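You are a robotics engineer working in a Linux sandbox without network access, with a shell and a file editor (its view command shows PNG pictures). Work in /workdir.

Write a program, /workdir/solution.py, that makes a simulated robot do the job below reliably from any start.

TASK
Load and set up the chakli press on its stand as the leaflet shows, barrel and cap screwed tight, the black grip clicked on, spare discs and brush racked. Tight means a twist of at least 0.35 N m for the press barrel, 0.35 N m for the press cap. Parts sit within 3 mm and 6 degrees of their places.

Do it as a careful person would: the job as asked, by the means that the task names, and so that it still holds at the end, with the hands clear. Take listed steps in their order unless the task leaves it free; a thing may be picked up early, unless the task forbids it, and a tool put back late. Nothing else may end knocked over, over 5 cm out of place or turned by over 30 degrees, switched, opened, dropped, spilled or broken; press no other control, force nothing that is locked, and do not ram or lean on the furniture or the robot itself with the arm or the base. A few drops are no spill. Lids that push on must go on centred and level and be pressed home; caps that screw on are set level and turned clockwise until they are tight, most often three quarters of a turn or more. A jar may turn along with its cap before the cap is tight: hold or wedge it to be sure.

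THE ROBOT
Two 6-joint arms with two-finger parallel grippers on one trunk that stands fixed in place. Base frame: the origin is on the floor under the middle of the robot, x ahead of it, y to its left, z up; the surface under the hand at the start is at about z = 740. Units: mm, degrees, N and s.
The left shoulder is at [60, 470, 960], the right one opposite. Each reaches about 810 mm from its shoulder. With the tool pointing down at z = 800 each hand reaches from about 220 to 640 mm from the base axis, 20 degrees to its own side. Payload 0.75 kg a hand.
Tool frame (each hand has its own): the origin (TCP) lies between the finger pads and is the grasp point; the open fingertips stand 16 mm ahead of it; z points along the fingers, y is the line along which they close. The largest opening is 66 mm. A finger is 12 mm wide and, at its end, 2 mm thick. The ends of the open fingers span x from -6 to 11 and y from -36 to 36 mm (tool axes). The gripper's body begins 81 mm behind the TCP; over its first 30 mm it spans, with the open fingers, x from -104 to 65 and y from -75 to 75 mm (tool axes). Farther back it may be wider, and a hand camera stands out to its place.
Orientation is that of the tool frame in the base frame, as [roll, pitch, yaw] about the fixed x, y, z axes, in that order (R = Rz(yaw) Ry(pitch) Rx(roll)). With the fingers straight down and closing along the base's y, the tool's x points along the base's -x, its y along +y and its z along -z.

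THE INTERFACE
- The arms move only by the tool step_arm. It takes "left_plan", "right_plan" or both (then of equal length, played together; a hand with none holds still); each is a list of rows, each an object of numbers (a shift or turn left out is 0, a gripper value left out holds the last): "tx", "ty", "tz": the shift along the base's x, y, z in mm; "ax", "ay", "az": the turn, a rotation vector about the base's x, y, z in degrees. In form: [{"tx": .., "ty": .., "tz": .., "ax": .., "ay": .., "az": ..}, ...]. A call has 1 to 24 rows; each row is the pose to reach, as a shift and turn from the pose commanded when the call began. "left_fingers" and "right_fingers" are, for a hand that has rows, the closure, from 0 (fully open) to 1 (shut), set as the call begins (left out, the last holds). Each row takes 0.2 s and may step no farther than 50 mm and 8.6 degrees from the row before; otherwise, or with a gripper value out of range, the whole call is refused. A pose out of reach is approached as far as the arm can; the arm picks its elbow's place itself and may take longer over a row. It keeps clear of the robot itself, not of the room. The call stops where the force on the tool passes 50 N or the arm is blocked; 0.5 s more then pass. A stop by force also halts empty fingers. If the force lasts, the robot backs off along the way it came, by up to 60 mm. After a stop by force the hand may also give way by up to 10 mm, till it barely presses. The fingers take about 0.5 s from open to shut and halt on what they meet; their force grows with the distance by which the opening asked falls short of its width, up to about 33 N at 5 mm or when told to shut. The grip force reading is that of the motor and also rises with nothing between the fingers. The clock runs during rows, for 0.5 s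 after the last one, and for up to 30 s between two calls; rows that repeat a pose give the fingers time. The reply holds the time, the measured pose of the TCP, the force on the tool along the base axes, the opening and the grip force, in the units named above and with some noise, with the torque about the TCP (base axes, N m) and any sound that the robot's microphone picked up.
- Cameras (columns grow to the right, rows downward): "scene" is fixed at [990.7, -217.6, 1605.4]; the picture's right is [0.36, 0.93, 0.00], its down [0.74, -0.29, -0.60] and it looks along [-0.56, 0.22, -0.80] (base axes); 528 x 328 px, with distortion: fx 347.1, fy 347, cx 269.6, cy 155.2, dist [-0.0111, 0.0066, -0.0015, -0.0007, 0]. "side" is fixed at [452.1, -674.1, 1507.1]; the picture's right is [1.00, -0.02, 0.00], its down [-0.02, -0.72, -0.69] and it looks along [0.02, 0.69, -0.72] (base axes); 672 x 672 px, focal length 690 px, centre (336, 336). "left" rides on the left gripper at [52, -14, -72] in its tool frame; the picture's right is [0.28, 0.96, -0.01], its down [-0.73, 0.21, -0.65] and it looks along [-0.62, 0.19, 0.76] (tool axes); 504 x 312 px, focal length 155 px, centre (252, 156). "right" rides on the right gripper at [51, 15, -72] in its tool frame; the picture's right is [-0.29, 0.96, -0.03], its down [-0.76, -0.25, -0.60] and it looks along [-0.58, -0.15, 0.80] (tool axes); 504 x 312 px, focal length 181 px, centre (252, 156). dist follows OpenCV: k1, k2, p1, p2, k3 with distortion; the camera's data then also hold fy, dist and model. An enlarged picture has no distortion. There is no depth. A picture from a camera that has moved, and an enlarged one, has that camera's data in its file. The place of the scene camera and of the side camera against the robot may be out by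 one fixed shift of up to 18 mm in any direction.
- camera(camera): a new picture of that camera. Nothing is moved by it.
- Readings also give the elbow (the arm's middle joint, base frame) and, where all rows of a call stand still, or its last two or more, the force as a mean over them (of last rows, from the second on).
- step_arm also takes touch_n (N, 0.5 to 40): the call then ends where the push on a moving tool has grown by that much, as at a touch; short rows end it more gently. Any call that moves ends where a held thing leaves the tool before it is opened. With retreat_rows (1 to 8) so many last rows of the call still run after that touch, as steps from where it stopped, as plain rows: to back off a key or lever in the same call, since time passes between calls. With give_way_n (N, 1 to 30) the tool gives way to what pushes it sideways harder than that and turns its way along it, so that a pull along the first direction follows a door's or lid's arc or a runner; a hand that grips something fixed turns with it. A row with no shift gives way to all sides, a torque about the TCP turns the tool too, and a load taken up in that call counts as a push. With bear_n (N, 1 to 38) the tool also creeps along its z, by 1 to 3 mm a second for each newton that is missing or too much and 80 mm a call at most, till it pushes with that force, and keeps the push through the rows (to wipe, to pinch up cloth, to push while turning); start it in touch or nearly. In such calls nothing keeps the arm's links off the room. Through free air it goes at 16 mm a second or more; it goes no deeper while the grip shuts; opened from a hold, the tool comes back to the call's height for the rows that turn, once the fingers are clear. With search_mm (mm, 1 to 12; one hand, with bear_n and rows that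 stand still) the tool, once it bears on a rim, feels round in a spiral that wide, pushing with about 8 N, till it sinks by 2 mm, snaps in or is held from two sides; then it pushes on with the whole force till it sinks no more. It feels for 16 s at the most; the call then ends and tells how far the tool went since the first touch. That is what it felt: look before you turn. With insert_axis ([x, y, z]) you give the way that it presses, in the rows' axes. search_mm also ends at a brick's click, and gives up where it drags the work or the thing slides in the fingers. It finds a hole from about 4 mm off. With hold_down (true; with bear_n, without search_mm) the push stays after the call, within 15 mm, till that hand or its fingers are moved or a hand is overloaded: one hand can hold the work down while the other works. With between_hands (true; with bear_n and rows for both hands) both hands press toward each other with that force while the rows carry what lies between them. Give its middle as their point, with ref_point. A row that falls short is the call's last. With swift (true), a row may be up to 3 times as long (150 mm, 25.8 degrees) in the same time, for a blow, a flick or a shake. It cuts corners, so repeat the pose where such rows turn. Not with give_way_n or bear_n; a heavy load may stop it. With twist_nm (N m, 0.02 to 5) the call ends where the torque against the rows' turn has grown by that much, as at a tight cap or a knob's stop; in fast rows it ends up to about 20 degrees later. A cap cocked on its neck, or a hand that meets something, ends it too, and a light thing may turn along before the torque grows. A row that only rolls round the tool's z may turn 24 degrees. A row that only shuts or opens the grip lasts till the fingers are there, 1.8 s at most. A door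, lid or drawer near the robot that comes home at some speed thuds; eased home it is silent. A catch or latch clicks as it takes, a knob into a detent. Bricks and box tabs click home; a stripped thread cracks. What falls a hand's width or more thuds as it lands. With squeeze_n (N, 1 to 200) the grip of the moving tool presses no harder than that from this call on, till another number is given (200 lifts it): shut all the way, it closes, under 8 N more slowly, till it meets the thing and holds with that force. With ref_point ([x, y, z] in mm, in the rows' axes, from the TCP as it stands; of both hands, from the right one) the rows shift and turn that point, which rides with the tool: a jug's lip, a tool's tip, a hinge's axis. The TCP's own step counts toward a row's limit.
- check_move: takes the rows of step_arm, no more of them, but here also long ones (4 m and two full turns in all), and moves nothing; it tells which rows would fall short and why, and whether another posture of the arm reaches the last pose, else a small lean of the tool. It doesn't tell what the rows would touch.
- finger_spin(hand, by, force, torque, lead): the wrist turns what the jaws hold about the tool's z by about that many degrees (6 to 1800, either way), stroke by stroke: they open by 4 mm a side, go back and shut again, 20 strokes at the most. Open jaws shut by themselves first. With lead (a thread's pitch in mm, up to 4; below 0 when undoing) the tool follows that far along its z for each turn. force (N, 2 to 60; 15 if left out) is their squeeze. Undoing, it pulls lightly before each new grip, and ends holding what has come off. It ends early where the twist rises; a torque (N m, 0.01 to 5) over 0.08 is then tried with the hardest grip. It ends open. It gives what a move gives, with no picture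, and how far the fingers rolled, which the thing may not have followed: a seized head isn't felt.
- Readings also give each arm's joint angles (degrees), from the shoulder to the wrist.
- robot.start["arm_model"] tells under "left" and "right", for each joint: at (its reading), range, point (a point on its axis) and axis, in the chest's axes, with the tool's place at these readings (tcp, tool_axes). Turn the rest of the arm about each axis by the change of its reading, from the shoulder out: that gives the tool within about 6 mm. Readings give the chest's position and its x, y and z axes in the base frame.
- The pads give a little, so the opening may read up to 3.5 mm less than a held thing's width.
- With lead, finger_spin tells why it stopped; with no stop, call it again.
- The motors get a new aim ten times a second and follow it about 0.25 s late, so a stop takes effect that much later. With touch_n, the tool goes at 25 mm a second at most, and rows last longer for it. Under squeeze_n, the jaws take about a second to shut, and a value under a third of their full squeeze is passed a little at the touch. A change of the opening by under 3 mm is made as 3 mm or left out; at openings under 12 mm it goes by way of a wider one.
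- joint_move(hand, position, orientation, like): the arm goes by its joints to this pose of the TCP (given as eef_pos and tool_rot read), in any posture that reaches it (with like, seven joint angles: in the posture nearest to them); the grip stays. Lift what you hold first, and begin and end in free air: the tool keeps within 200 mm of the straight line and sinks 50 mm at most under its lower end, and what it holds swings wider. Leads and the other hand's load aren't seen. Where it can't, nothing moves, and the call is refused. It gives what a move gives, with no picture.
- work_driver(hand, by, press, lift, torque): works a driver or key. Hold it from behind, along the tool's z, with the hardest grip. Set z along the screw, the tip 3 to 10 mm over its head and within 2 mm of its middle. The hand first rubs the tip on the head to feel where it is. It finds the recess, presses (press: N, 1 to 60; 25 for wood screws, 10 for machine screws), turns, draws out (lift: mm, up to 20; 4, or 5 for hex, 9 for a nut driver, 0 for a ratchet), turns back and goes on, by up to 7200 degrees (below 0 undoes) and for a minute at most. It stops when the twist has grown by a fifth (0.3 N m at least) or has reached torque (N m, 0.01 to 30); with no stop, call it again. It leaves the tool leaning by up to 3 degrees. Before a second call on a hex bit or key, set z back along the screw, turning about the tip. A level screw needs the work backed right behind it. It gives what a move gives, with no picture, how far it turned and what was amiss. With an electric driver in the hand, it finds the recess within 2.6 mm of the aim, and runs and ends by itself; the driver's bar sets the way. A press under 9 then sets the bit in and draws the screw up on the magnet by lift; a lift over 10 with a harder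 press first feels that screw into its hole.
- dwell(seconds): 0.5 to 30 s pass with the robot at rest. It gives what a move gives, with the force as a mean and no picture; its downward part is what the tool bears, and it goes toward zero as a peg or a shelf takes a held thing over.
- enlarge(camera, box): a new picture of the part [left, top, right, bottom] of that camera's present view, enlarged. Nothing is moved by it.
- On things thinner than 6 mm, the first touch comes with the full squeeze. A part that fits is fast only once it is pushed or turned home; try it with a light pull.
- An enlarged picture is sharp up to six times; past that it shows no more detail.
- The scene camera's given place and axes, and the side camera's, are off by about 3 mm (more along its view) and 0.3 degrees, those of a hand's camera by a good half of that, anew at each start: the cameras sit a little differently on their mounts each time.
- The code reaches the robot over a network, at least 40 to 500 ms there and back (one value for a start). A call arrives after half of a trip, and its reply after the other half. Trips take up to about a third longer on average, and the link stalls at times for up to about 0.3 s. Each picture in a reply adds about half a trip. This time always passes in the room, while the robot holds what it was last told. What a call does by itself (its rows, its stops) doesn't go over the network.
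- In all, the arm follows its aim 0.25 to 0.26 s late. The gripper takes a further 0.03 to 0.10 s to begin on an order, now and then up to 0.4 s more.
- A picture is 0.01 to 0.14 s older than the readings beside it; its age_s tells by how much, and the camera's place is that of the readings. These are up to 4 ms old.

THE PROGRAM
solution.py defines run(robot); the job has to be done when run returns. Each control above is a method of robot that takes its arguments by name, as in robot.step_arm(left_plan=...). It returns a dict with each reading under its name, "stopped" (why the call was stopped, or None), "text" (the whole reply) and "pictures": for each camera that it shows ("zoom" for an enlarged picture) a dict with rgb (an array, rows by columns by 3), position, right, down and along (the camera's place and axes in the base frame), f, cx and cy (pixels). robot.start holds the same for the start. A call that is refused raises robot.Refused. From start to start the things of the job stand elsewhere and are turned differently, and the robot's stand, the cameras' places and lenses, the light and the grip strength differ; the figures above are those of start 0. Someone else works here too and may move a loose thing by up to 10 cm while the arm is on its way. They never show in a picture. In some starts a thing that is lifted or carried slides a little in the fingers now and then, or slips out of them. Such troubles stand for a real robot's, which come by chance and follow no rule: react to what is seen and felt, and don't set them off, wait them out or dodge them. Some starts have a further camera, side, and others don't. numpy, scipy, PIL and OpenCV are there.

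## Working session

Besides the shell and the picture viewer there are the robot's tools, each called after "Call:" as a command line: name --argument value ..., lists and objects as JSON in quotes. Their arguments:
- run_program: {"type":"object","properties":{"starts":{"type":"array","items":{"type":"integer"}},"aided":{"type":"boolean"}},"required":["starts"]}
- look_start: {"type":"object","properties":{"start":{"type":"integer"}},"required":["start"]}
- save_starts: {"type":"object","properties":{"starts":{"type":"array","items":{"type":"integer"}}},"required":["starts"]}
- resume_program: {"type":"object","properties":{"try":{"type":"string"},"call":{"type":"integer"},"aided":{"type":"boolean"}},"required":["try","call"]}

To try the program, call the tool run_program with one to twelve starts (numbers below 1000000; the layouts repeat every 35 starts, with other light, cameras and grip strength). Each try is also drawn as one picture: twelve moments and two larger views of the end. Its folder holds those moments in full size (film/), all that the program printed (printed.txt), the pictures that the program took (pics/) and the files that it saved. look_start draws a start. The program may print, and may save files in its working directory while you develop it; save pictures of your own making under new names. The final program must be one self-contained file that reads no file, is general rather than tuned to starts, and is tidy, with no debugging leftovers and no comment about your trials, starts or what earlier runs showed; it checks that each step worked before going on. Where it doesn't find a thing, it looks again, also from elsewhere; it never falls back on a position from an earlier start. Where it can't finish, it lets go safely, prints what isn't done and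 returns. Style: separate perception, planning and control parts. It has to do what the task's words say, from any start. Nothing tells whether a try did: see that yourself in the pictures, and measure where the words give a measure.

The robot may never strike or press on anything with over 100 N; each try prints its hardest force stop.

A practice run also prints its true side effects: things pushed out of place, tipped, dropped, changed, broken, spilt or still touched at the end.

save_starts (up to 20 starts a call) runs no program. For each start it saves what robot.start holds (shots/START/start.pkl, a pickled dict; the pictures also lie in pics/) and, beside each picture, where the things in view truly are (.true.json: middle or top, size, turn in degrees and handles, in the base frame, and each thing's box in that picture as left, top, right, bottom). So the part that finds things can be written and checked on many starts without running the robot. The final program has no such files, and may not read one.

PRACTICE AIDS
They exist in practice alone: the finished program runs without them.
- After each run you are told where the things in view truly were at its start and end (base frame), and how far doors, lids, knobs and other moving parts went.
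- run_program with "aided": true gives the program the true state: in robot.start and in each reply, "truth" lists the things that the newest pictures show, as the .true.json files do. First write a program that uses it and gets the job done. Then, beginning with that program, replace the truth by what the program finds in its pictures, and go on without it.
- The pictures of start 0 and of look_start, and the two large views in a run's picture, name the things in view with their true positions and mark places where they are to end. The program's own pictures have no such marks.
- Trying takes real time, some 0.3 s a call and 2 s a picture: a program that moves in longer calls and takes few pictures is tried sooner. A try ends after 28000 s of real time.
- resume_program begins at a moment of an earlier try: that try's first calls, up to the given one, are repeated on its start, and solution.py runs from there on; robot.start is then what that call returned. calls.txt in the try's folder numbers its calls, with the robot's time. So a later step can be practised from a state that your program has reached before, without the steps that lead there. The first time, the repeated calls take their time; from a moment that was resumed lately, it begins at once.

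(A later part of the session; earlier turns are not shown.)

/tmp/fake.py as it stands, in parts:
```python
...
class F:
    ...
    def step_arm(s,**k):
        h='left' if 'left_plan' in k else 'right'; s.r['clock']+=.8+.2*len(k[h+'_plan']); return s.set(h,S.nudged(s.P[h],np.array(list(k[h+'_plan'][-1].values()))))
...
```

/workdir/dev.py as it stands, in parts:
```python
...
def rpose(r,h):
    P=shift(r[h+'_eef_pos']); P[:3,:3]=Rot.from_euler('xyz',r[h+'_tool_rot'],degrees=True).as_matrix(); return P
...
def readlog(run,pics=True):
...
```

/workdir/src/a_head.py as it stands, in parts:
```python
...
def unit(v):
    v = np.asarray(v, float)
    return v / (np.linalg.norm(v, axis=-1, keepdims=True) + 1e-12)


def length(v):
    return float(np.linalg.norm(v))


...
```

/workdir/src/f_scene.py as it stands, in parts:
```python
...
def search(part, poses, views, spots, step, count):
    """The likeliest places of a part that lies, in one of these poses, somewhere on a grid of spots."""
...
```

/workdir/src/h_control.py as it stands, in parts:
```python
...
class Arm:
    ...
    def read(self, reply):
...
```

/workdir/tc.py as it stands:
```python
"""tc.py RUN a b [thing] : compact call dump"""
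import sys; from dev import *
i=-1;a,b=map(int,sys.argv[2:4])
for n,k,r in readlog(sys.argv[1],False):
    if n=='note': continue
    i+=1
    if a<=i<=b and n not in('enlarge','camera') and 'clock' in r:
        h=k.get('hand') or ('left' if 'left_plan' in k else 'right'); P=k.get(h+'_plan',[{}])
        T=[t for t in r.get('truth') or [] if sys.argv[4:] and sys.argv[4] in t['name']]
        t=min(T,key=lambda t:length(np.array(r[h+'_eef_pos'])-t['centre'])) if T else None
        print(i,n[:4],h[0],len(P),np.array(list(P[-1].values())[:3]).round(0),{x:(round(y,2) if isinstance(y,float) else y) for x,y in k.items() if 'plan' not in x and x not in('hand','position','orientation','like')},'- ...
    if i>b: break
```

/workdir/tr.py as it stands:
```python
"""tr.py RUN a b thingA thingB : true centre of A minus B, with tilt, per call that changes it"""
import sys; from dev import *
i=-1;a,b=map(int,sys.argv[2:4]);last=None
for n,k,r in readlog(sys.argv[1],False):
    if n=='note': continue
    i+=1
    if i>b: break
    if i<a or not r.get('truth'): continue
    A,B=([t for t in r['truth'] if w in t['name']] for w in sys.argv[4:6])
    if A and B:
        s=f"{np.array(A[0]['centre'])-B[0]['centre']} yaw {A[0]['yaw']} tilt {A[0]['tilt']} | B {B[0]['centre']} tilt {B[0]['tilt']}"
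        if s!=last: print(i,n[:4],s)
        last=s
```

```bash
cd /workdir && cat > dd.py <<'E'
import sys,re; from dev import *
for d in sorted(sum((glob.glob(f'runs/{p}*') for p in sys.argv[1:]),[])):
    prev=None;i=-1;hist=[]
    for n,k,r in readlog(d,False):
        if n=='note': continue
        i+=1
        if n!='step_arm': continue
        T={t['name']:t for t in r.get('truth') or []}
        if 'dough roll' not in T or 'press barrel' not in T: continue
        o=np.array(T['dough roll']['centre'])-T['press barrel']['centre']
        h='left' if 'left_plan' in k else 'right'
        if prev and length(o[:2])<6 and o[2]<0:
            P=rpose(r,h); ax=unit(P[:3,0]*[1,1,0]); ay=np.cross(-Z,ax)
            print(d[5:],i,h[0],'lean',round(np.degrees(np.arcsin(P[2,0]))),'before',prev[0],'tilt',prev[1],'after',o[:2],'|%.1f|'%length(o[:2]),'d tool',np.array([(o-prev[0])@ax,(o-prev[0])@ay]).round(1),'gap',prev[2],r[h+'_finger_gap'],'size',T['dough roll']['size'][0]); break
        prev=(o,T['dough roll']['tilt'],r[h+'_finger_gap'])
E
python dd.py 027 028 030 031
```

```text
027_start1 662 l lean 11 before [ 0. -1. 34.] tilt 0 after [0. 0.] |0.0| d tool [-0.5 -0.9] gap 31.7 34.6 size 37.0
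027_start10 483 l lean 0 before [ 0.  0. 30.] tilt 0 after [-1.  0.] |1.0| d tool [ 0.5 -0.9] gap 30.0 33.7 size 35.0
027_start2 584 l lean -10 before [ 0. -1. 31.] tilt 0 after [ 0. -1.] |1.0| d tool [0. 0.] gap 29.4 33.4 size 35.0
027_start22 543 l lean 36 before [-2. -2. 33.] tilt 0 after [ 1. -3.] |3.2| d tool [3. 1.] gap 29.2 30.4 size 34.0
027_start8 672 l lean 20 before [ 0.  0. 36.] tilt 0 after [1. 0.] |1.0| d tool [ 0.9 -0.4] gap 31.4 34.3 size 37.0
027_start9 505 l lean -10 before [ 1.  1. 32.] tilt 1 after [1. 0.] |1.0| d tool [-0.6 -0.8] gap 30.9 34.2 size 37.0
028_start0 550 l lean 27 before [-1.  1. 34.] tilt 1 after [-1. -1.] |1.4| d tool [1.9 0.6] gap 31.1 33.9 size 36.0
028_start11 488 r lean -9 before [ 0.  0. 35.] tilt 0 after [-1.  0.] |1.0| d tool [0.6 0.8] gap 29.6 32.7 size 35.0
028_start14 497 l lean 3 before [-1.  2. 30.] tilt 0 after [-1.  1.] |1.4| d tool [-0.9  0.5] gap 30.7 31.1 size 35.0
028_start18 719 l lean 0 before [-1.  0. 33.] tilt 1 after [0. 1.] |1.0| d tool [-0.8  1.1] gap 33.1 34.5 size 37.0
028_start19 515 l lean 21 before [ 0.  0. 34.] tilt 0 after [1. 0.] |1.0| d tool [ 0.2 -1. ] gap 33.5 35.9 size 37.0
028_start20 758 l lean 1 before [-2.  2. 33.] tilt 1 after [-2.  2.] |2.8| d tool [0. 0.] gap 32.8 34.1 size 37.0
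028_start21 665 l lean 0 before [ 0.  0. 32.] tilt 0 after [0. 0.] |0.0| d tool [0. 0.] gap 29.4 31.0 size 35.0
028_start6 465 l lean -3 before [ 0.  0. 31.] tilt 0 after [0. 0.] |0.0| d tool [0. 0.] gap 30.4 34.5 size 36.0
030_start13 548 r lean -18 before [ 0.  0. 34.] tilt 1 after [0. 0.] |0.0| d tool [0. 0.] gap 29.6 35.7 size 35.0
030_start14 513 l lean -2 before [ 0.  1. 37.] tilt 0 after [0. 1.] |1.0| d tool [0. 0.] gap 30.6 36.6 size 35.0
030_start17 486 l lean 50 before [ 1.  0. 37.] tilt 179 after [1. 0.] |1.0| d tool [0. 0.] gap 31.3 37.3 size 36.0
030_start20 512 l lean 0 before [ 0.  0. 36.] tilt 0 after [0. 1.] |1.0| d tool [0.9 0.5] gap 31.4 34.4 size 37.0
030_start22 462 l lean 35 before [ 0.  1. 29.] tilt 1 after [0. 1.] |1.0| d tool [0. 0.] gap 28.8 34.8 size 34.0
030_start23 544 l lean -26 before [ 0.  0. 36.] tilt 0 after [0. 0.] |0.0| d tool [0. 0.] gap 31.7 37.8 size 37.0
030_start5 513 l lean 0 before [ 0.  0. 35.] tilt 0 after [ 0. -1.] |1.0| d tool [-0.7  0.7] gap 30.8 33.9 size 36.0
030_start7 468 l lean 18 before [ 0.  0. 34.] tilt 1 after [0. 0.] |0.0| d tool [0. 0.] gap 30.2 35.3 size 34.0
030_start8 517 l lean -21 before [ 0. -1. 37.] tilt 0 after [ 1. -1.] |1.4| d tool [-0.2  1. ] gap 31.7 35.0 size 37.0
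031_start24 533 l lean 22 before [ 0. -1. 36.] tilt 0 after [ 0. -1.] |1.0| d tool [0. 0.] gap 30.0 35.2 size 34.0
031_start26 531 l lean 1 before [ 0.  0. 35.] tilt 0 after [0. 0.] |0.0| d tool [0. 0.] gap 31.6 37.6 size 37.0
031_start27 511 l lean 1 before [ 1.  0. 33.] tilt 0 after [1. 0.] |1.0| d tool [0. 0.] gap 28.7 34.6 size 34.0
031_start28 593 l lean 28 before [ 0.  1. 36.] tilt 1 after [-1.  2.] |2.2| d tool [-1.  1.] gap 30.7 35.6 size 35.0
031_start35 578 l lean 26 before [ 0.  1. 33.] tilt 2 after [-2.  1.] |2.2| d tool [-0.6  1.9] gap 31.5 37.4 size 36.0
031_start39 490 l lean -19 before [ 0.  0. 37.] tilt 0 after [0. 0.] |0.0| d tool [0. 0.] gap 29.1 35.1 size 35.0
031_start40 527 l lean 0 before [ 1.  0. 36.] tilt 0 after [1. 0.] |1.0| d tool [0. 0.] gap 30.7 33.7 size 36.0
031_start50 574 l lean 30 before [ 0.  0. 39.] tilt 1 after [-2. -2.] |2.8| d tool [-0.4  2.8] gap 32.9 37.8 size 37.0
031_start58 598 l lean -26 before [ 0. -1. 37.] tilt 0 after [ 0. -1.] |1.0| d tool [0. 0.] gap 31.5 37.4 size 37.0
031_start60 564 l lean -18 before [ 1.  0. 36.] tilt 0 after [ 0. -3.] |3.0| d tool [-2.2 -2.2] gap 31.1 35.0 size 37.0
031_start67 653 l lean -9 before [ 0. -1. 38.] tilt 0 after [ 0. -1.] |1.0| d tool [0. 0.] gap 32.5 35.5 size 38.0
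```

```bash
cd /workdir && cat > exp/drop.py <<'E'
def run(robot):
    def tell(r):
        T={t['name']:t for t in r['truth']}
        print([a-b for a,b in zip(T['dough roll']['centre'],T['press barrel']['centre'])],T['dough roll']['tilt'],r['left_finger_gap'])
    tell(robot.start)
    tell(robot.step_arm(left_plan=[{'tx':0}]*3,left_fingers=0.1,squeeze_n=200))
    raise SystemExit
E
cp exp/drop.py solution.py; sed -n '573,576p' runs/031_start50/calls.txt | cut -c1-150; head -3 runs/031_start50/calls.txt | cut -c1-150
```

```text
573 954.7 s step_arm
574 955.8 s step_arm
575 957.6 s step_arm
576 958.9 s step_arm
1 2.4 s joint_move
2 4.0 s joint_move
3 4.8 s joint_move
```

Call:
resume_program --try "031_start50" --call 573 --aided true

```text
start 50: the program ran to its end; ended at 956 s after 1 calls; force stops 0; side effects: the hand isn't clear of press barrel; picture: runs/032_start50/film.png
truly, at the start (base frame, mm): press stand middle [555.0, -115.0, 756.0], turned -1.0 degrees; steel press disc middle [427.0, -414.0, 767.0], turned 97.0 degrees; steel press disc middle [476.0, -394.0, 768.0], turned 98.0 degrees; steel press disc middle [506.0, -390.0, 768.0], turned 98.0 degrees; steel press disc middle [537.0, -386.0, 768.0], turned 98.0 degrees; steel press disc middle [568.0, -381.0, 768.0], turned 98.0 degrees; steel press disc middle [618.0, -360.0, 767.0], turned 103.0 degrees; six sided press ring middle [583.0, 154.0, 754.0], turned -3.0 degrees; brass star disc middle [394.0, -311.0, 755.0], turned 107.0 degrees; dough roll middle [382.0, 312.0, 774.0], turned 62.0 degrees; press plunger middle [650.0, 292.0, 777.0], turned 3.0 degrees; steel wing grip middle [379.0, 199.0, 756.0], turned 114.0 degrees; blue disc brush middle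 [570.0, -284.0, 788.0], turned -69.0 degrees; press barrel middle [574.0, 312.0, 772.0], turned 93.0 degrees; press cap middle [568.0, 18.0, 746.0], turned -82.0 degrees; black palm grip middle [471.0, -303.0, 758.0], turned 108.0 degrees
truly, at the end (base frame, mm): press stand middle [414.0, -45.0, 756.0], turned -7.0 degrees; steel press disc middle [348.0, 11.0, 768.0], turned 83.0 degrees; steel press disc middle [377.0, 7.0, 768.0], turned 83.0 degrees; steel press disc middle [407.0, 5.0, 768.0], turned 83.0 degrees; steel press disc middle [435.0, -1.0, 768.0], turned 83.0 degrees; steel press disc middle [464.0, -2.0, 767.0], turned 83.0 degrees; steel press disc middle [493.0, -7.0, 768.0], turned 83.0 degrees; six sided press ring middle [410.0, -76.0, 761.0], turned -129.0 degrees; brass star disc middle [410.0, -76.0, 759.0], turned 117.0 degrees; dough roll middle [408.0, -78.0, 790.0], turned -127.0 degrees; press plunger middle [650.0, 292.0, 777.0], turned 3.0 degrees; steel wing grip middle [379.0, 199.0, 756.0], turned 114.0 degrees; blue disc brush middle [569.0, -284.0, 788.0], turned -69.0 degrees; press barrel middle [410.0, -76.0, 806.0], turned -121.0 degrees; press cap middle [371.0, 382.0, 746.0], turned -172.0 degrees; black palm grip middle [470.0, -303.0, 758.0], turned 108.0 degrees
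[0.0, 0.0, 39.0] 1 32.9
[-2.0, -2.0, -16.0] 0 58.9
```

```bash
cd /workdir && cat > exp/drop.py <<'E'
def run(robot):
    def tell(r):
        T={t['name']:t for t in r['truth']}
        print([a-b for a,b in zip(T['dough roll']['centre'],T['press barrel']['centre'])],T['dough roll']['tilt'],T['dough roll']['size'],r['left_finger_gap'],r['left_grasp_force'],r['left_eef_pos'],r['left_tool_rot'])
    tell(robot.start)
    tell(robot.step_arm(left_plan=[{'tx':0}]*4,left_fingers=1,squeeze_n=1))
    tell(robot.step_arm(left_plan=[{'tx':0}]*3,left_fingers=0.3))
E
cp exp/drop.py solution.py; python tc.py 031_start50 560 576 dough | cut -c1-200
```

```text
560 step l 4 [0. 0. 0.] {'left_fingers': 1.0, 'squeeze_n': 4} -> [388.9, 306.0, 798.4] F [-0.1, 0.3, 1.7] gap 32.9 3.7  ([382.0, 312.0, 774.0], 62.0, 0)
561 step l 4 [ 4. -3. 39.] {} -> [388.5, 306.3, 824.5] F [1.3, -0.3, -5.3] gap 32.9 3.8  ([382.0, 312.0, 800.0], 62.0, 0)
562 step l 17 [  53. -208.   21.] {} -> [443.1, 99.1, 853.0] F [-5.9, 7.0, -0.5] gap 32.9 3.5  ([444.0, 99.0, 827.0], -47.0, 22)
563 step l 16 [ -48. -168.   66.] {} -> [400.6, -72.8, 920.3] F [1.3, -2.0, 2.5] gap 32.9 3.8  ([408.0, -76.0, 894.0], -126.0, 0)
565 step l 2 [ 0. -2. 37.] {} -> [399.9, -72.7, 931.7] F [2.3, -3.1, -5.5] gap 32.9 3.4  ([408.0, -76.0, 905.0], -126.0, 0)
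566 step l 6 [-41.   1. -24.] {} -> [358.2, -72.7, 927.8] F [2.0, -5.4, 1.3] gap 32.9 3.5  ([366.0, -75.0, 901.0], -126.0, 1)
569 step l 2 [-2. -1. 27.] {} -> [357.7, -71.5, 935.8] F [1.3, -1.3, -4.3] gap 32.9 3.5  ([366.0, -74.0, 909.0], -126.0, 1)
570 step l 6 [ 45.   3. -41.] {} -> [403.9, -71.9, 919.3] F [-0.3, -1.7, 1.5] gap 32.9 3.4  ([412.0, -75.0, 893.0], -126.0, 0)
571 step l 5 [ 2. -1. 12.] {} -> [403.4, -73.5, 909.6] F [7.1, -14.1, -1.9] gap 32.9 3.4  ([411.0, -77.0, 883.0], -126.0, 1)
572 step l 7 [ -2.  -0. -29.] {} -> [402.1, -71.8, 901.3] F [-1.5, 2.6, 0.9] gap 32.9 3.3  ([410.0, -75.0, 875.0], -126.0, 1)
573 step l 7 [  2.   1. -32.] {} -> [402.0, -72.6, 871.3] F [0.5, -0.7, 1.8] gap 32.9 3.1  ([410.0, -76.0, 845.0], -126.0, 1)
574 step l 2 [0. 0. 0.] {'left_fingers': 0.42} -> [402.1, -72.7, 870.4] F [2.1, -2.7, 1.8] gap 37.8 0.0  ([408.0, -78.0, 790.0], -127.0, 0)
575 step l 6 [ 1. -3. 36.] {} -> [402.6, -72.0, 884.2] F [1.9, -4.5, -3.3] gap 37.8 0.1  ([408.0, -78.0, 790.0], -127.0, 0)
576 step l 3 [0. 0. 0.] {'left_fingers': 0.13} -> [402.2, -72.3, 884.4] F [4.3, -7.8, -2.6] gap 57.0 0.1  ([408.0, -78.0, 790.0], -127.0, 0)
```

Call:
resume_program --try "031_start50" --call 573 --aided true

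```text
start 50: the program ran to its end; ended at 957 s after 2 calls; force stops 0; side effects: the hand isn't clear of press barrel; picture: runs/033_start50/film.png
truly, at the start (base frame, mm): press stand middle [555.0, -115.0, 756.0], turned -1.0 degrees; steel press disc middle [427.0, -414.0, 767.0], turned 97.0 degrees; steel press disc middle [476.0, -394.0, 768.0], turned 98.0 degrees; steel press disc middle [506.0, -390.0, 768.0], turned 98.0 degrees; steel press disc middle [537.0, -386.0, 768.0], turned 98.0 degrees; steel press disc middle [568.0, -381.0, 768.0], turned 98.0 degrees; steel press disc middle [618.0, -360.0, 767.0], turned 103.0 degrees; six sided press ring middle [583.0, 154.0, 754.0], turned -3.0 degrees; brass star disc middle [394.0, -311.0, 755.0], turned 107.0 degrees; dough roll middle [382.0, 312.0, 774.0], turned 62.0 degrees; press plunger middle [650.0, 292.0, 777.0], turned 3.0 degrees; steel wing grip middle [379.0, 199.0, 756.0], turned 114.0 degrees; blue disc brush middle [570.0, -284.0, 788.0], turned -69.0 degrees; press barrel middle [574.0, 312.0, 772.0], turned 93.0 degrees; press cap middle [568.0, 18.0, 746.0], turned -82.0 degrees; black palm grip middle [471.0, -303.0, 758.0], turned 108.0 degrees
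truly, at the end (base frame, mm): press stand middle [414.0, -45.0, 756.0], turned -7.0 degrees; steel press disc middle [348.0, 11.0, 768.0], turned 83.0 degrees; steel press disc middle [377.0, 7.0, 768.0], turned 83.0 degrees; steel press disc middle [407.0, 5.0, 768.0], turned 83.0 degrees; steel press disc middle [435.0, -1.0, 768.0], turned 83.0 degrees; steel press disc middle [464.0, -2.0, 767.0], turned 83.0 degrees; steel press disc middle [493.0, -7.0, 768.0], turned 83.0 degrees; six sided press ring middle [410.0, -76.0, 761.0], turned -129.0 degrees; dough roll middle [408.0, -78.0, 790.0], turned -127.0 degrees; press plunger middle [650.0, 292.0, 777.0], turned 3.0 degrees; steel wing grip middle [379.0, 199.0, 756.0], turned 114.0 degrees; blue disc brush middle [569.0, -284.0, 788.0], turned -69.0 degrees; press barrel middle [410.0, -76.0, 806.0], turned -121.0 degrees; press cap middle [371.0, 382.0, 746.0], turned -172.0 degrees; black palm grip middle [470.0, -303.0, 758.0], turned 108.0 degrees; press parts board middle [487.0, 214.0, 742.0], turned -81.0 degrees
[0.0, 0.0, 39.0] 1 [37.0, 37.0, 60.0] 32.9 3.6 [402.0, -72.8, 871.2] [178.5, -30.1, -37.7]
[0.0, 0.0, 39.0] 1 [37.0, 37.0, 60.0] 32.9 3.6 [402.0, -72.8, 871.1] [178.5, -30.1, -37.7]
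[-2.0, -2.0, -16.0] 0 [37.0, 37.0, 60.0] 45.9 0.1 [402.3, -73.0, 870.4] [178.3, -30.1, -37.2]
```

```bash
cd /workdir && cat > exp/drop.py <<'E'
def run(robot):
    def tell(r):
        T={t['name']:t for t in r['truth']}
        print([a-b for a,b in zip(T['dough roll']['centre'],T['press barrel']['centre'])],T['dough roll']['tilt'],r['left_finger_gap'],r['left_eef_pos'],r['left_tool_rot'])
    a=1.5
    tell(robot.step_arm(left_plan=[{'ax':.79*a,'ay':-.61*a}]*3,ref_point=[8,-3,-26]))
    tell(robot.step_arm(left_plan=[{'tx':0}]*3,left_fingers=0.3))
E
cp exp/drop.py solution.py
```

```text
(no output)
```

Call:
resume_program --try "031_start50" --call 573 --aided true

```text
start 50: the program ran to its end; ended at 963 s after 2 calls; force stops 0; side effects: press barrel is still touched; picture: runs/034_start50/film.png
truly, at the start (base frame, mm): press stand middle [555.0, -115.0, 756.0], turned -1.0 degrees; steel press disc middle [427.0, -414.0, 767.0], turned 97.0 degrees; steel press disc middle [476.0, -394.0, 768.0], turned 98.0 degrees; steel press disc middle [506.0, -390.0, 768.0], turned 98.0 degrees; steel press disc middle [537.0, -386.0, 768.0], turned 98.0 degrees; steel press disc middle [568.0, -381.0, 768.0], turned 98.0 degrees; steel press disc middle [618.0, -360.0, 767.0], turned 103.0 degrees; six sided press ring middle [583.0, 154.0, 754.0], turned -3.0 degrees; brass star disc middle [394.0, -311.0, 755.0], turned 107.0 degrees; dough roll middle [382.0, 312.0, 774.0], turned 62.0 degrees; press plunger middle [650.0, 292.0, 777.0], turned 3.0 degrees; steel wing grip middle [379.0, 199.0, 756.0], turned 114.0 degrees; blue disc brush middle [570.0, -284.0, 788.0], turned -69.0 degrees; press barrel middle [574.0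, 312.0, 772.0], turned 93.0 degrees; press cap middle [568.0, 18.0, 746.0], turned -82.0 degrees; black palm grip middle [471.0, -303.0, 758.0], turned 108.0 degrees
truly, at the end (base frame, mm): press stand middle [414.0, -45.0, 756.0], turned -7.0 degrees; steel press disc middle [348.0, 11.0, 768.0], turned 83.0 degrees; steel press disc middle [377.0, 7.0, 768.0], turned 83.0 degrees; steel press disc middle [407.0, 6.0, 768.0], turned 83.0 degrees; steel press disc middle [435.0, -1.0, 768.0], turned 83.0 degrees; steel press disc middle [464.0, -2.0, 767.0], turned 83.0 degrees; steel press disc middle [493.0, -7.0, 768.0], turned 82.0 degrees; six sided press ring middle [410.0, -76.0, 761.0], turned -127.0 degrees; dough roll middle [409.0, -72.0, 791.0], turned -125.0 degrees; press plunger middle [650.0, 292.0, 777.0], turned 3.0 degrees; steel wing grip middle [379.0, 199.0, 756.0], turned 114.0 degrees; blue disc brush middle [569.0, -284.0, 788.0], turned -69.0 degrees; press barrel middle [410.0, -75.0, 806.0], turned -118.0 degrees; press cap middle [371.0, 382.0, 746.0], turned -172.0 degrees; black palm grip middle [470.0, -303.0, 758.0], turned 108.0 degrees; press parts board middle [487.0, 214.0, 742.0], turned -81.0 degrees
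[0.0, 3.0, 34.0] 1 32.9 [402.1, -70.3, 865.8] [-180.0, -29.3, -38.0]
[-1.0, 3.0, -15.0] 1 38.8 [401.0, -71.5, 866.3] [-179.9, -29.4, -38.4]
```

```bash
cd /workdir && python dd.py 027 028 030 031 | while read l; do r=$(echo $l | cut -d' ' -f1); echo "$r $(echo $l | grep -o 'lean [-0-9]*') $(echo $l | grep -o 'tilt [0-9]*') $(echo $l | grep -o 'd tool [^]]*]') $(./lg $r | grep 'held dough' | tail -1 | cut -d' ' -f4-)"; done
```

```text
027_start1 lean 11 tilt 0 d tool [-0.5 -0.9] 0.84 275 31.7 [-0.0 -0.0 0.3] [-0.0 0.0 0.0]
027_start10 lean 0 tilt 0 d tool [ 0.5 -0.9] 0.79 332 30.0 [-0.0 0.1 -0.0] [0.2 -0.2 1.0]
027_start2 lean -10 tilt 0 d tool [0. 0.] 0.8 335 29.4 [0.24 0.2 2.6] [0.1 -0.3 0.2]
027_start22 lean 36 tilt 0 d tool [3. 1.] 0.75 202 29.2 [-0.8 0.1 -0.2] [-0.3 0.2 0.1]
027_start8 lean 20 tilt 0 d tool [ 0.9 -0.4] 0.76 215 31.4 [-1.1 0.0 -0.0] [0.1 0.3 -0.0]
027_start9 lean -10 tilt 1 d tool [-0.6 -0.8] 0.84 350 30.9 [0.7 -0.0 0.0] [0.3 -0.0 -0.1]
028_start0 lean 27 tilt 1 d tool [1.9 0.6] 0.77 187 31.1 [-0.1 0.0 -0.8] [1.1 0.2 -0.2]
028_start11 lean -9 tilt 0 d tool [0.6 0.8] 0.77 340 29.6 [-0.8 -0.2 -2.1] [0.3 -0.1 1.6]
028_start14 lean 3 tilt 0 d tool [-0.9 0.5] 0.74 350 30.7 [-1.2 0.3 -1.1] [-0.7 -0.1 -0.4]
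028_start18 lean 0 tilt 1 d tool [-0.8 1.1] 0.7 347 33.1 [0.01 0.2 -0.] [0.1 0.3 -1.9]
028_start19 lean 21 tilt 0 d tool [ 0.2 -1. ] 0.85 205 33.5 [-0.6 0.0 -1.7] [0.2 0.0 -0.1]
028_start20 lean 1 tilt 1 d tool [0. 0.] 0.71 340 32.8 [-1.3 0.1 -0.9] [0.0 -0.2 -0.1]
028_start21 lean 0 tilt 0 d tool [0. 0.] 0.79 332 29.4 [-1.0 0.2 -2.4] [0.1 -0.2 -0.8]
028_start6 lean -3 tilt 0 d tool [0. 0.] 0.79 332 30.4 [-0.6 0.2 0.2] [-0.0 -0.2 -1.2]
030_start13 lean -18 tilt 1 d tool [0. 0.] 0.8 335 29.6 [0.12 -0.0 0.4] [-0. -0.1 0.9]
030_start14 lean -2 tilt 0 d tool [0. 0.] 0.75 350 30.6 [0.0 -0.0 -0.0] [0.0 0.0 -0.5]
030_start17 lean 50 tilt 179 d tool [0. 0.] 0.82 315 31.3 [0.6 0.3 0.2] [-0.9 -0.0 -0.2]
030_start20 lean 0 tilt 0 d tool [0.9 0.5] 0.74 335 31.4 [-1.1 0.1 -1.3] [-0.0 -0.2 -0.1]
030_start22 lean 35 tilt 1 d tool [0. 0.] 0.76 200 28.8 [-1.1 0.2 0.1] [0.5 0.9 -0.0]
030_start23 lean -26 tilt 0 d tool [0. 0.] 0.63 325 31.7 [-0.5 0.2 1.2] [-0.7 0.0 -1.4]
030_start5 lean 0 tilt 0 d tool [-0.7 0.7] 0.81 345 30.8 [-0.7 0.1 2.3] [-0.0 -0.0 -0.1]
030_start7 lean 18 tilt 1 d tool [0. 0.] 0.83 190 30.2 [-0.0 0.0 -0.4] [0.6 -0.4 0.2]
030_start8 lean -21 tilt 0 d tool [-0.2 1. ] 0.76 330 31.7 [-0.4 0.1 -1.5] [-0.0 0.1 -0.3]
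031_start24 lean 22 tilt 0 d tool [0. 0.] 0.76 215 30.0 [0.3 0.1 0.0] [0.2 0.2 0.1]
031_start26 lean 1 tilt 0 d tool [0. 0.] 0.74 347 31.6 [-0.6 0.3 -0.6] [-0.1 -0.4 -0.5]
031_start27 lean 1 tilt 0 d tool [0. 0.] 0.79 340 28.7 [-1.1 0.1 0.2] [0.2 -0.1 -0.4]
031_start28 lean 28 tilt 1 d tool [-1. 1.] 0.8 200 30.7 [0.18 0.0 -1.5] [1.0 0.5 0.0]
031_start35 lean 26 tilt 2 d tool [-0.6 1.9] 0.84 197 31.5 [-0.5 0.1 -2.9] [0.8 0.3 -0.4]
031_start39 lean -19 tilt 0 d tool [0. 0.] 0.82 322 29.1 [-2.1 0.1 -2.6] [0.2 -0.4 0.2]
031_start40 lean 0 tilt 0 d tool [0. 0.] 0.72 332 30.7 [0.1 0.2 -0.8] [0. 0.1 0.3]
031_start50 lean 30 tilt 1 d tool [-0.4 2.8] 0.71 197 32.9 [-0.5 -0.1 -1.7] [1.3 -0.0 0.3]
031_start58 lean -26 tilt 0 d tool [0. 0.] 0.79 325 31.5 [-1.2 0.2 -1.0] [-0.7 0.3 -1.5]
031_start60 lean -18 tilt 0 d tool [-2.2 -2.2] 0.7 322 31.1 [-0.74 0.2 -0.1] [-0.1 -0.0 0.4]
031_start67 lean -9 tilt 0 d tool [0. 0.] 0.81 335 32.5 [-1.3 0.5 -0.4] [-0.3 -0.0 -0.6]
```

```bash
cd /workdir && cat > hs.py <<'E'
import sys,re,glob,collections,numpy as np
np.set_printoptions(precision=1,suppress=True,linewidth=170)
R=collections.defaultdict(list)
for d in sorted(sum((glob.glob(f'runs/{p}*') for p in sys.argv[1:]),[])):
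    try: L=open(d+'/log.txt').read().split('\n')
    except: continue
    for l in L:
        m=re.search(r'STEP (\D+) \S+ (\w+)',l)
        if m: arm=m[2]; first=True
        m=re.search(r'held (\D+) (\S+) (\d+) \S+ \[(.*?)\] \[(.*?)\]',l)
        if m and first: R[m[1],arm].append([float(m[2])*10,*map(float,m[4].split()),*map(float,m[5].split())]); first=False
for k,v in sorted(R.items()):
    v=np.array(v); print(*k,len(v),'med',np.median(v,0),'q85',np.quantile(np.abs(v[:,1:]),.85,0),'max',np.abs(v[:,4:]).max(0))
E
python hs.py 028 030 031; sed -n '/^def fit_edges/,/^def /p' src/c_edges.py
```

```text
barrel left 34 med [ 7.3 -0.1  0.1 -0.1  0.1  0.1 -0. ] q85 [0.5 0.3 0.6 0.5 1.1 0.4] max [0.8 5.7 0.9]
black grip left 6 med [ 6.7 -0.4  0.1  0.   0.6 -1.  -0.1] q85 [0.6 0.1 0.5 0.7 1.1 0.1] max [0.9 1.3 0.1]
black grip right 20 med [ 7.   0.1 -0.2 -0.   0.1 -0.2  0. ] q85 [0.5 0.3 0.6 0.3 0.4 0.1] max [0.3 4.2 0.2]
brush left 3 med [ 6.7  0.1 -0.1 -0.1  0.1 -0.2 -0. ] q85 [0.8 0.1 0.7 0.4 0.7 0. ] max [0.5 1.  0.1]
brush right 20 med [ 7.1  0.2  0.   0.3 -0.  -0.3  0. ] q85 [0.7 0.5 2.  0.7 0.6 0.1] max [0.8 0.9 0.2]
cap left 21 med [ 7.5  0.   0.2  0.1  0.  -0.2  0. ] q85 [0.3 0.3 0.2 0.2 0.3 0.1] max [0.6 2.6 0.1]
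dough left 26 med [ 7.7 -0.7  0.2 -0.9  0.1 -0.  -0.2] q85 [1.3 0.3 2.4 0.9 0.4 1. ] max [1.3 0.9 1.9]
dough right 2 med [ 7.8 -0.4 -0.1 -0.8  0.2 -0.1  1.3] q85 [0.8 0.2 1.9 0.3 0.2 1.5] max [0.3 0.2 1.6]
plunger left 24 med [ 6.8 -0.1  0.2 -0.8  0.1  0.1 -0. ] q85 [0.5 0.4 1.1 0.5 0.6 0.1] max [1.  0.8 0.3]
ring left 33 med [ 8.1  0.1  0.1  0.1  0.1 -0.2  0. ] q85 [0.5 0.2 0.4 0.3 0.4 0.2] max [0.5 2.5 0.4]
ring right 1 med [ 8.4 -0.7 -0.1  0.3 -0.4  0.1 -0.2] q85 [0.7 0.1 0.3 0.4 0.1 0.2] max [0.4 0.1 0.2]
spare disc left 12 med [ 7.8 -0.2 -0.2 -0.2  0.2  0.  -0. ] q85 [1.1 0.3 0.6 0.4 0.  0.4] max [0.5 0.  1.2]
spare disc right 210 med [ 8.2  0.2  0.1 -0.5 -0.1  0.   0. ] q85 [0.7 0.2 0.8 0.2 0.  0.2] max [1.6 4.8 1.2]
star disc right 33 med [ 8.7 -0.  -0.1 -0.   0.  -0.3  0. ] q85 [0.3 0.2 0.5 0.2 0.5 0.2] max [0.6 0.8 0.3]
wing grip left 22 med [ 5.6  0.1 -0.2  0.1 -0.2 -0.1  0. ] q85 [1.1 0.7 1.4 0.8 1.4 1.4] max [1.8 3.6 2. ]
wing grip right 4 med [ 5.6  0.7  0.4  1.  -0.2  0.5  0. ] q85 [1.5 0.5 2.  0.9 2.3 0.4] max [1.3 3.3 0.7]
def fit_edges(sights, sigmas, reaches, start=None):
    """Find the unknowns (zero-mean, with these spreads) that lay the shapes' edges on the pictures' edges.

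    `reaches` tells, round by round, how many mm to either side of an edge are searched.
    """
    sigmas = np.asarray(sigmas, float)
    x = np.zeros(len(sigmas)) if start is None else np.array(start, float)
    free = np.flatnonzero(sigmas > 0)
    prior = np.diag(sigmas[free] ** -2.0)
    information = prior
    for reach in reaches:
        rows = [row for row in (edge_equations(s, x, free, sigmas, reach) for s in sights) if row]
        if not rows:
            break
        slopes, offsets, beliefs, wide, narrow = (np.concatenate(column) for column in zip(*rows))
        step = np.zeros(len(free))
        for blend in (0, 0.15, 0.3, 0.45, 0.6, 0.75, 0.9, 1, 1):
            sigma = wide ** (1 - blend) * narrow ** blend
            miss = offsets - (slopes @ step)[:, None]
            weights = beliefs * np.exp(-0.5 * (miss / sigma[:, None]) ** 2)
            weights /= (weights.sum(axis=1, keepdims=True) + 0.25) * (2 * sigma[:, None]) ** 2
            information = prior + slopes.T @ (slopes * weights.sum(axis=1)[:, None])
            step = np.linalg.solve(information, slopes.T @ (weights * offsets).sum(axis=1) - prior @ x[free])
        x[free] += step
    covariance = np.zeros((len(x), len(x)))
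    covariance[np.ix_(free, free)] = np.linalg.inv(information)
    supports = [sight.contour(x).support() for sight in sights]
    return Fit(x, covariance, np.array([s.mean() if len(s) else 0.0 for s in supports]),
               np.array([len(s) for s in supports]))


def edge_equations(sight, x, free, sigmas, reach):
```

```bash
cd /workdir && ./lg 031_start67 | sed -n '/STEP barrel/,/SITS barrel/p' | grep -v "settle\|lookout" | cut -c1-120 | head -32; python tr.py 031_start67 424 446 "press barrel" "press ring" | cut -c1-70;  ./lg 031_start58 | sed -n '/STEP barrel/,/SITS barrel/p' | grep -v "settle" | cut -c1-120 | head -40
```

```text
362 STEP barrel 6.67 left [0. 0. 34.] [0.8 0. -0.5] False [21. 31. 109. -36. 20. -120.]
367 see barrel 0.63 555 [0.3 -2.6 1.6] [0.0 -0.5 0.5]
369 see barrel 0.68 572 [0.0 -0.4 -1.0] [0.1 -0.7 0.2]
369 see barrel 0.66 1122 [-0.0 0.1 0.4] [-0.0 0.0 -0.1]
372 closed barrel gap 49.2 of 50.28 [-0.2 -0.9 -0.3 0.3 0.0 -0.1]
375 held barrel 0.74 577 49.2 [-0.0 0.3 -0.4] [-0.0 1.0 0.1]
378 see stand 0.75 [36] [0.8 0.6 1.2 0.2]
382 see stand 0.83 [206] [0.1 0.7 -0.8 0.1]
387 see ring 0.67 377 [1.5 0.3 0.] [-0. 0. 0.0]
392 rim 0 3 [1.09 -0.5 -1.1] [-0.0 0.6 0.1]
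393 rim 0 6 [2.26 -0.8 -1.9] [-0.4 0.5 0.2]
397 held barrel 0.69 575 49.2 [-0.5 -0.0 0.9] [-0.1 5. 0.3]
400 held barrel 0.66 575 49.2 [0.1 0.0 -0.0] [0.0 0.1 -0.0]
402 see stand 0.62 [10] [0.5 -4.4 0.4 0.6]
406 see stand 0.8 [215] [0.2 0.24 0.0 0.0]
411 see ring 0.73 242 [-1.5 0.8 0.] [0. -0. -0.3]
414 rim 0 3 [0.46 1.0 -0.6] [-0.3 -0.0 0.2]
415 rim 0 6 [1.89 0.2 -1.8] [-0.5 -0.1 0.1]
417 held barrel 0.71 567 49.2 [-0.6 0.0 0.7] [-0.0 4.3 0.0]
420 held barrel 0.7 567 49.2 [0.13 -0.0 -0.0] [0.0 0.0 -0.0]
423 see stand 0.57 [14] [-0.0 -2.6 1.2 0.5]
427 see stand 0.76 [255] [-0.0 -0.1 0.0 -0.1]
432 see ring 0.75 270 [0.5 1.5 0.] [-0. 0. 0.0]
437 rim 0 3 [-0. -0.76 -0.1] [0.0 0.1 0.0]
438 rim 0 6 [1.46 -0.0 -1.0] [-0.2 0.6 0.2]
440 held barrel 0.72 567 49.2 [-0.4 0.0 0.4] [0.0 2.9 -0.1]
440 MISHAP the barrel cannot be set down as it is held
444 down 2 [-0.3 0.48 -0.4 0.4 -0.0 0.0]
449 STEP barrel 0.12 left [0. 0. 81.] [0.1 0. -0.9] False [34. 36. 80. 1. 57. -6.]
452 see barrel 0.67 692 [0.0 0.5 -0.2] [-0.1 0.2 0.0]
454 see barrel 0.68 690 [-0.0 -0.1 0.3] [0.2 0.2 0.0]
454 see barrel 0.68 1382 [0.3 -0.1 -0.6] [0.0 -0.0 0.0]
424 step [ 12. 602. 230.] yaw 173.0 tilt 71 | B [337.0, -27.0, 766.0] 
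429 join [ 12. 603. 230.] yaw 174.0 tilt 71 | B [337.0, -27.0, 766.0] 
430 step [ 48. 276. 170.] yaw 86.0 tilt 44 | B [337.0, -27.0, 766.0] t
431 step [-56.  56.  92.] yaw 70.0 tilt 1 | B [337.0, -27.0, 766.0] ti
433 step [-3.  5. 66.] yaw 70.0 tilt 1 | B [337.0, -27.0, 766.0] tilt 
434 step [-1.  4. 57.] yaw 70.0 tilt 1 | B [337.0, -27.0, 766.0] tilt 
435 step [-1.  4. 63.] yaw 70.0 tilt 1 | B [337.0, -27.0, 766.0] tilt 
436 step [-1.  5. 57.] yaw 70.0 tilt 0 | B [337.0, -27.0, 766.0] tilt 
437 step [ 0.  4. 56.] yaw 70.0 tilt 1 | B [337.0, -27.0, 766.0] tilt 
438 step [ 0.  2. 55.] yaw 70.0 tilt 3 | B [337.0, -27.0, 766.0] tilt 
439 step [-1.  3. 58.] yaw 69.0 tilt 3 | B [337.0, -27.0, 766.0] tilt 
441 step [ -1.   3. 179.] yaw 69.0 tilt 3 | B [337.0, -27.0, 766.0] ti
442 step [-24. 206.  99.] yaw -64.0 tilt 98 | B [337.0, -27.0, 766.0] 
443 step [152. 209.  52.] yaw -149.0 tilt 0 | B [337.0, -27.0, 766.0] 
444 step [152. 208.  28.] yaw -150.0 tilt 0 | B [337.0, -27.0, 766.0] 
337 STEP barrel 2.66 left [0. 0. 81.] [-0.4 0. -0.9] False [35. 50. 80. -72. 48. 101.]
341 see barrel 0.73 660 [0.2 -0.3 1.4] [0.2 -0.6 -0.2]
343 see barrel 0.73 560 [-0.4 -0.4 0.2] [0. -0.0 -0.2]
343 see barrel 0.74 1215 [-0.0 0.0 -0.1] [0.0 -0.0 0.1]
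346 closed barrel gap 47.7 of 48.5 [-0.68 -0.0 -0.1 -0.1 -0.1 0.3]
349 held barrel 0.75 495 47.5 [3.4 0.0 1.1] [-0.0 5.7 -0.0]
352 held barrel 0.71 495 47.5 [0.0 0.0 0.] [-0.1 0.0 -0.0]
352 lookout [-32.72 -8.3 -26.1]
355 see stand 0.74 [139] [0.0 1.3 0.6 0.0]
356 see ring 0.84 300 [-0.3 -0.2 0.] [-0. 0. -0.2]
361 rim 0 3 [0.48 1.0 -1.2] [-0.5 0.0 0.0]
362 rim 0 6 [0.53 2.0 -1.2] [-0.6 -0.2 0.1]
364 held barrel 0.59 505 47.5 [-0.4 -0.2 0.4] [0.7 -0.2 0.2]
365 rim 1 3 [0.17 0.8 -1.1] [-0.0 -0.1 -0.1]
366 rim 1 6 [0.44 1.5 -1.5] [-0.2 -0.2 -0.1]
370 rim 2 3 [-0.68 -1.2 -1.6] [0.2 0.3 0.1]
371 rim 2 6 [-0.35 1.6 -2.5] [-0.3 -0.3 -0.0]
373 held barrel 0.57 500 47.5 [-0.4 -0.0 -0.8] [0.0 -1.8 0.0]
376 held barrel 0.54 497 47.5 [0.4 -0.2 0.0] [0.3 0.7 0.1]
376 lookout [-31.73 -8.2 -27.3]
378 resync True [-1.3 2.26 -11.5 0.6 0.7 -0.0]
380 see stand 0.78 [132] [-0.1 0.0 -0.2 -0.0]
381 see ring 0.86 312 [-0.4 0.2 0.] [-0. 0. -0.2]
386 rim 0 3 [-0.24 0.6 -1.1] [-0.1 -0.1 0.1]
387 rim 0 6 [-0.12 1.4 -1.4] [-0.4 -0.2 0.0]
389 held barrel 0.55 497 47.5 [-0.3 0.2 -0.0] [-0.3 -0.6 -0.1]
390 rim 1 3 [-0.09 1.7 -1.8] [-0.6 -0.5 -0.3]
391 rim 1 6 [-0.02 1.8 -1.7] [-0.6 -0.5 -0.3]
395 rim 2 3 [-1.57 0.9 -1.4] [-0.1 0. 0.0]
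396 rim 2 6 [-1.5 2.3 -1.65] [-0.4 -0.3 -0.0]
400 held barrel 0.76 477 47.5 [-6.0 0.1 -2.8] [-0.6 -10.3 -0.2]
403 held barrel 0.74 480 47.5 [0.2 -0.5 0.0] [0.7 0.3 0.4]
403 lookout [-26.38 -8.4 -32.5]
406 see stand 0.71 [156] [0.1 0.0 0.3 -0.0]
407 see ring 0.9 197 [-0.17 0.2 0.] [0. -0. 0.6]
411 rim 0 3 [-0.3 0.26 -1.6] [-0.1 -0.0 0.1]
412 rim 0 6 [-0.69 -0.1 -6.0] [0.0 -0.0 -0.1]
413 down 2 [1.02 -1.0 3.6 -0.2 -0.5 -0.5]
421 see stand 0.73 [162] [-0.6 -1.2 -0.6 -0.1]
424 see barrel 0.7 1352 [-1.05 1.0 -0.1] [0.0 0.7 -0.0]
```

```bash
cd /workdir && cat > pk.py <<'E'
"""pk.py part prefix... : per take: hold, lean at the rim, pecks, true offset at first peck"""
import sys,re; from dev import *
part=sys.argv[1]; base={'barrel':'press ring','ring':None,'wing':'press barrel','cap':'press barrel','plunger':'press barrel'}[part]
for d in sorted(sum((glob.glob(f'runs/{p}*') for p in sys.argv[2:]),[])):
    try: L=open(d+'/log.txt').read().split('\n')
    except: continue
    E=[];cur=None
    for l in L:
        m=re.search(r'STEP (\D+) (\S+) (\w+) \[(.*?)\]',l)
        if m: cur=dict(cost=m[2],arm=m[3],z=m[4].split()[2],n=0,first=None) if part in m[1] else None; E+=[cur]*bool(cur)
        m=re.search(r'\[(\d+) .*rim \d+ 3 \[(.*?)\]',l) or re.search(r'\[(\d+) .*rim \d+ \[(.*?)\]',l)
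        if m and cur: cur['n']+=1; cur['first']=cur['first'] or int(m[1])
    E=[e for e in E if e['first']]; i=-1
    for n,k,r in readlog(d,False) if E else ():
        if n=='note': continue
        i+=1
        for e in E:
            if i==e['first']-1 and n=='step_arm':
                P=rpose(r,e['arm']); T=r['truth']; A=[t for t in T if part in t['name']]; B=[t for t in T if base and base in t['name']]
                print(d[5:],e['cost'],e['arm'][0],'z',e['z'],'lean',round(np.degrees(np.arcsin(P[2,0]))),'pecks',e['n'],(np.array(A[0]['centre'])-B[0]['centre'])[:2] if A and B else '',A and A[0]['tilt'])
        if i>E[-1]['first']: break
E
python pk.py barrel 027 028 030 031 | sort -k7 -n
```

```text
028_start18 8.06 l z 34. lean -71 pecks 14 [-2.  4.] 1
027_start1 6.7 l z 34. lean -69 pecks 2 [-1.  3.] 0
028_start18 4.04 l z 34. lean -61 pecks 18 [0. 2.] 0
031_start67 6.67 l z 34. lean -58 pecks 3 [0. 3.] 1
031_start27 3.32 l z 34. lean -54 pecks 1 [-1.  2.] 1
030_start8 4.42 l z 34. lean -53 pecks 1 [-1.  2.] 0
028_start21 3.63 l z 34. lean -52 pecks 1 [0. 1.] 1
030_start7 5.54 l z 34. lean -51 pecks 1 [-1.  1.] 1
031_start50 3.95 l z 34. lean -50 pecks 1 [-1.  0.] 0
031_start26 4.17 l z 34. lean -48 pecks 1 [1. 2.] 0
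030_start17 3.45 l z 34. lean -47 pecks 2 [-1.  2.] 0
031_start67 0.12 l z 81. lean -8 pecks 1 [0. 0.] 0
028_start18 0.04 l z 81. lean 0 pecks 2 [-2.  0.] 0
031_start58 2.66 l z 81. lean 17 pecks 7 [-2.  2.] 1
030_start22 2.66 l z 81. lean 22 pecks 1 [0. 1.] 1
030_start23 3.19 l z 81. lean 22 pecks 2 [-1.  1.] 1
031_start35 2.44 l z 81. lean 22 pecks 4 [-2.  2.] 2
031_start39 4.89 l z 81. lean 23 pecks 1 [0. 1.] 1
027_start22 2.7 l z 81. lean 26 pecks 23 [-2.  1.] 2
028_start14 3.43 l z 34. lean 47 pecks 1 [-1.  1.] 0
028_start6 3.46 l z 34. lean 47 pecks 1 [0. 1.] 0
031_start28 3.47 l z 34. lean 47 pecks 1 [0. 1.] 0
027_start2 3.5 l z 34. lean 48 pecks 1 [-1.  1.] 1
028_start0 5.26 l z 34. lean 48 pecks 1 [-1.  1.] 1
030_start14 3.44 l z 34. lean 48 pecks 1 [-1.  1.] 0
028_start11 3.87 l z 34. lean 50 pecks 1 [-1.  1.] 1
027_start9 3.58 l z 34. lean 51 pecks 1 [-1.  0.] 1
028_start20 3.42 l z 34. lean 51 pecks 1 [0. 0.] 0
030_start13 5.31 l z 34. lean 51 pecks 1 [0. 0.] 1
027_start10 4.45 l z 34. lean 52 pecks 1 [ 0. -1.] 0
028_start19 3.67 l z 34. lean 52 pecks 1 [-1.  0.] 0
030_start20 3.47 l z 34. lean 52 pecks 2 [0. 0.] 0
031_start24 4.32 l z 34. lean 52 pecks 1 [ 1. -1.] 1
031_start60 3.7 l z 34. lean 52 pecks 1 [-1.  0.] 0
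030_start5 5.92 l z 34. lean 61 pecks 2 [0. 2.] 0
031_start40 6.01 l z 34. lean 61 pecks 1 [-1.  1.] 1
027_start8 5.31 l z 34. lean 62 pecks 1 [-1.  0.] 0
```

```bash
cd /workdir && cat > exp/gain.py <<'E'
import sys,re; sys.path.insert(0,'/workdir'); from dev import *
import collections; R=collections.defaultdict(list)
for d in sorted(sum((glob.glob(f'runs/{p}*') for p in sys.argv[1:]),[])):
    try: L=open(d+'/log.txt').read().split('\n')
    except: continue
    E=[];cur=None
    for l in L:
        m=re.search(r'STEP (\D+) (\S+) (\w+) ',l)
        if m: cur=dict(p=m[1],arm=m[3]) if m[1] in('dough','plunger','cap','star disc','barrel') else None
        if not cur: continue
        if 'lookout' in l: cur['lo']=1
        m=re.search(r'see (barrel|ring) (\S+) (\d+) \[(.*?)\]',l)
        if m and cur.get('lo') and float(m[2])>.42 and int(m[3])>90: cur['c']=np.array(m[4].split(),float)[:2]
        m=re.search(r'\[(\d+) .*settle \[(.*?)\]',l)
        if m and 'c' in cur: cur['n']=int(m[1]); cur['e']=np.array(m[2].split(),float)[:2]; E.append(cur); cur=None
    i=-1
    for n,k,r in readlog(d,False) if E else ():
        if n=='note': continue
        i+=1
        for e in E:
            if i==e['n']:
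                T=r['truth']; A=[t for t in T if e['p'] in t['name']]; B=[t for t in T if ('press ring' if e['p'] in('star disc','barrel') else 'press barrel') in t['name']]
                if A and B:
                    P=rpose(r,e['arm']); ax=unit(P[:3,0]*[1,1,0])[:2]; M=np.array([ax,[ax[1],-ax[0]]])
                    R[e['p']].append([*M@e['c'],*M@((np.array(A[0]['centre'])-B[0]['centre'])[:2]-e['e'])])
        if i>E[-1]['n']: break
for k,v in R.items():
    v=np.array(v); c,e=v[:,:2],v[:,2:]
    print(k,len(v),'corr mean',c.mean(0),'rms',np.sqrt((c**2).mean(0)),'err mean',e.mean(0),'rms by gain',[round(float(np.sqrt(((e-(1-g)*c)**2).mean())),2) for g in (0,.25,.5,.75,1)])
E
python exp/gain.py 028 030 031
```

```text
star disc 33 corr mean [0.08 0.01] rms [0.38 0.25] err mean [0.12 0.01] rms by gain [0.51, 0.47, 0.44, 0.42, 0.41]
barrel 31 corr mean [0.14 0.23] rms [1.15 0.82] err mean [ 0.51 -0.08] rms by gain [1.1, 0.98, 0.91, 0.91, 0.97]
dough 28 corr mean [-0.31  0.02] rms [0.64 0.29] err mean [-0.21 -0.03] rms by gain [0.78, 0.7, 0.64, 0.59, 0.57]
plunger 24 corr mean [-0.   -0.27] rms [0.8 0.6] err mean [-0.21 -0.26] rms by gain [0.66, 0.57, 0.52, 0.54, 0.6]
cap 21 corr mean [-0.07  0.03] rms [0.58 0.56] err mean [ 0.03 -0.28] rms by gain [0.96, 0.86, 0.78, 0.71, 0.67]
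```

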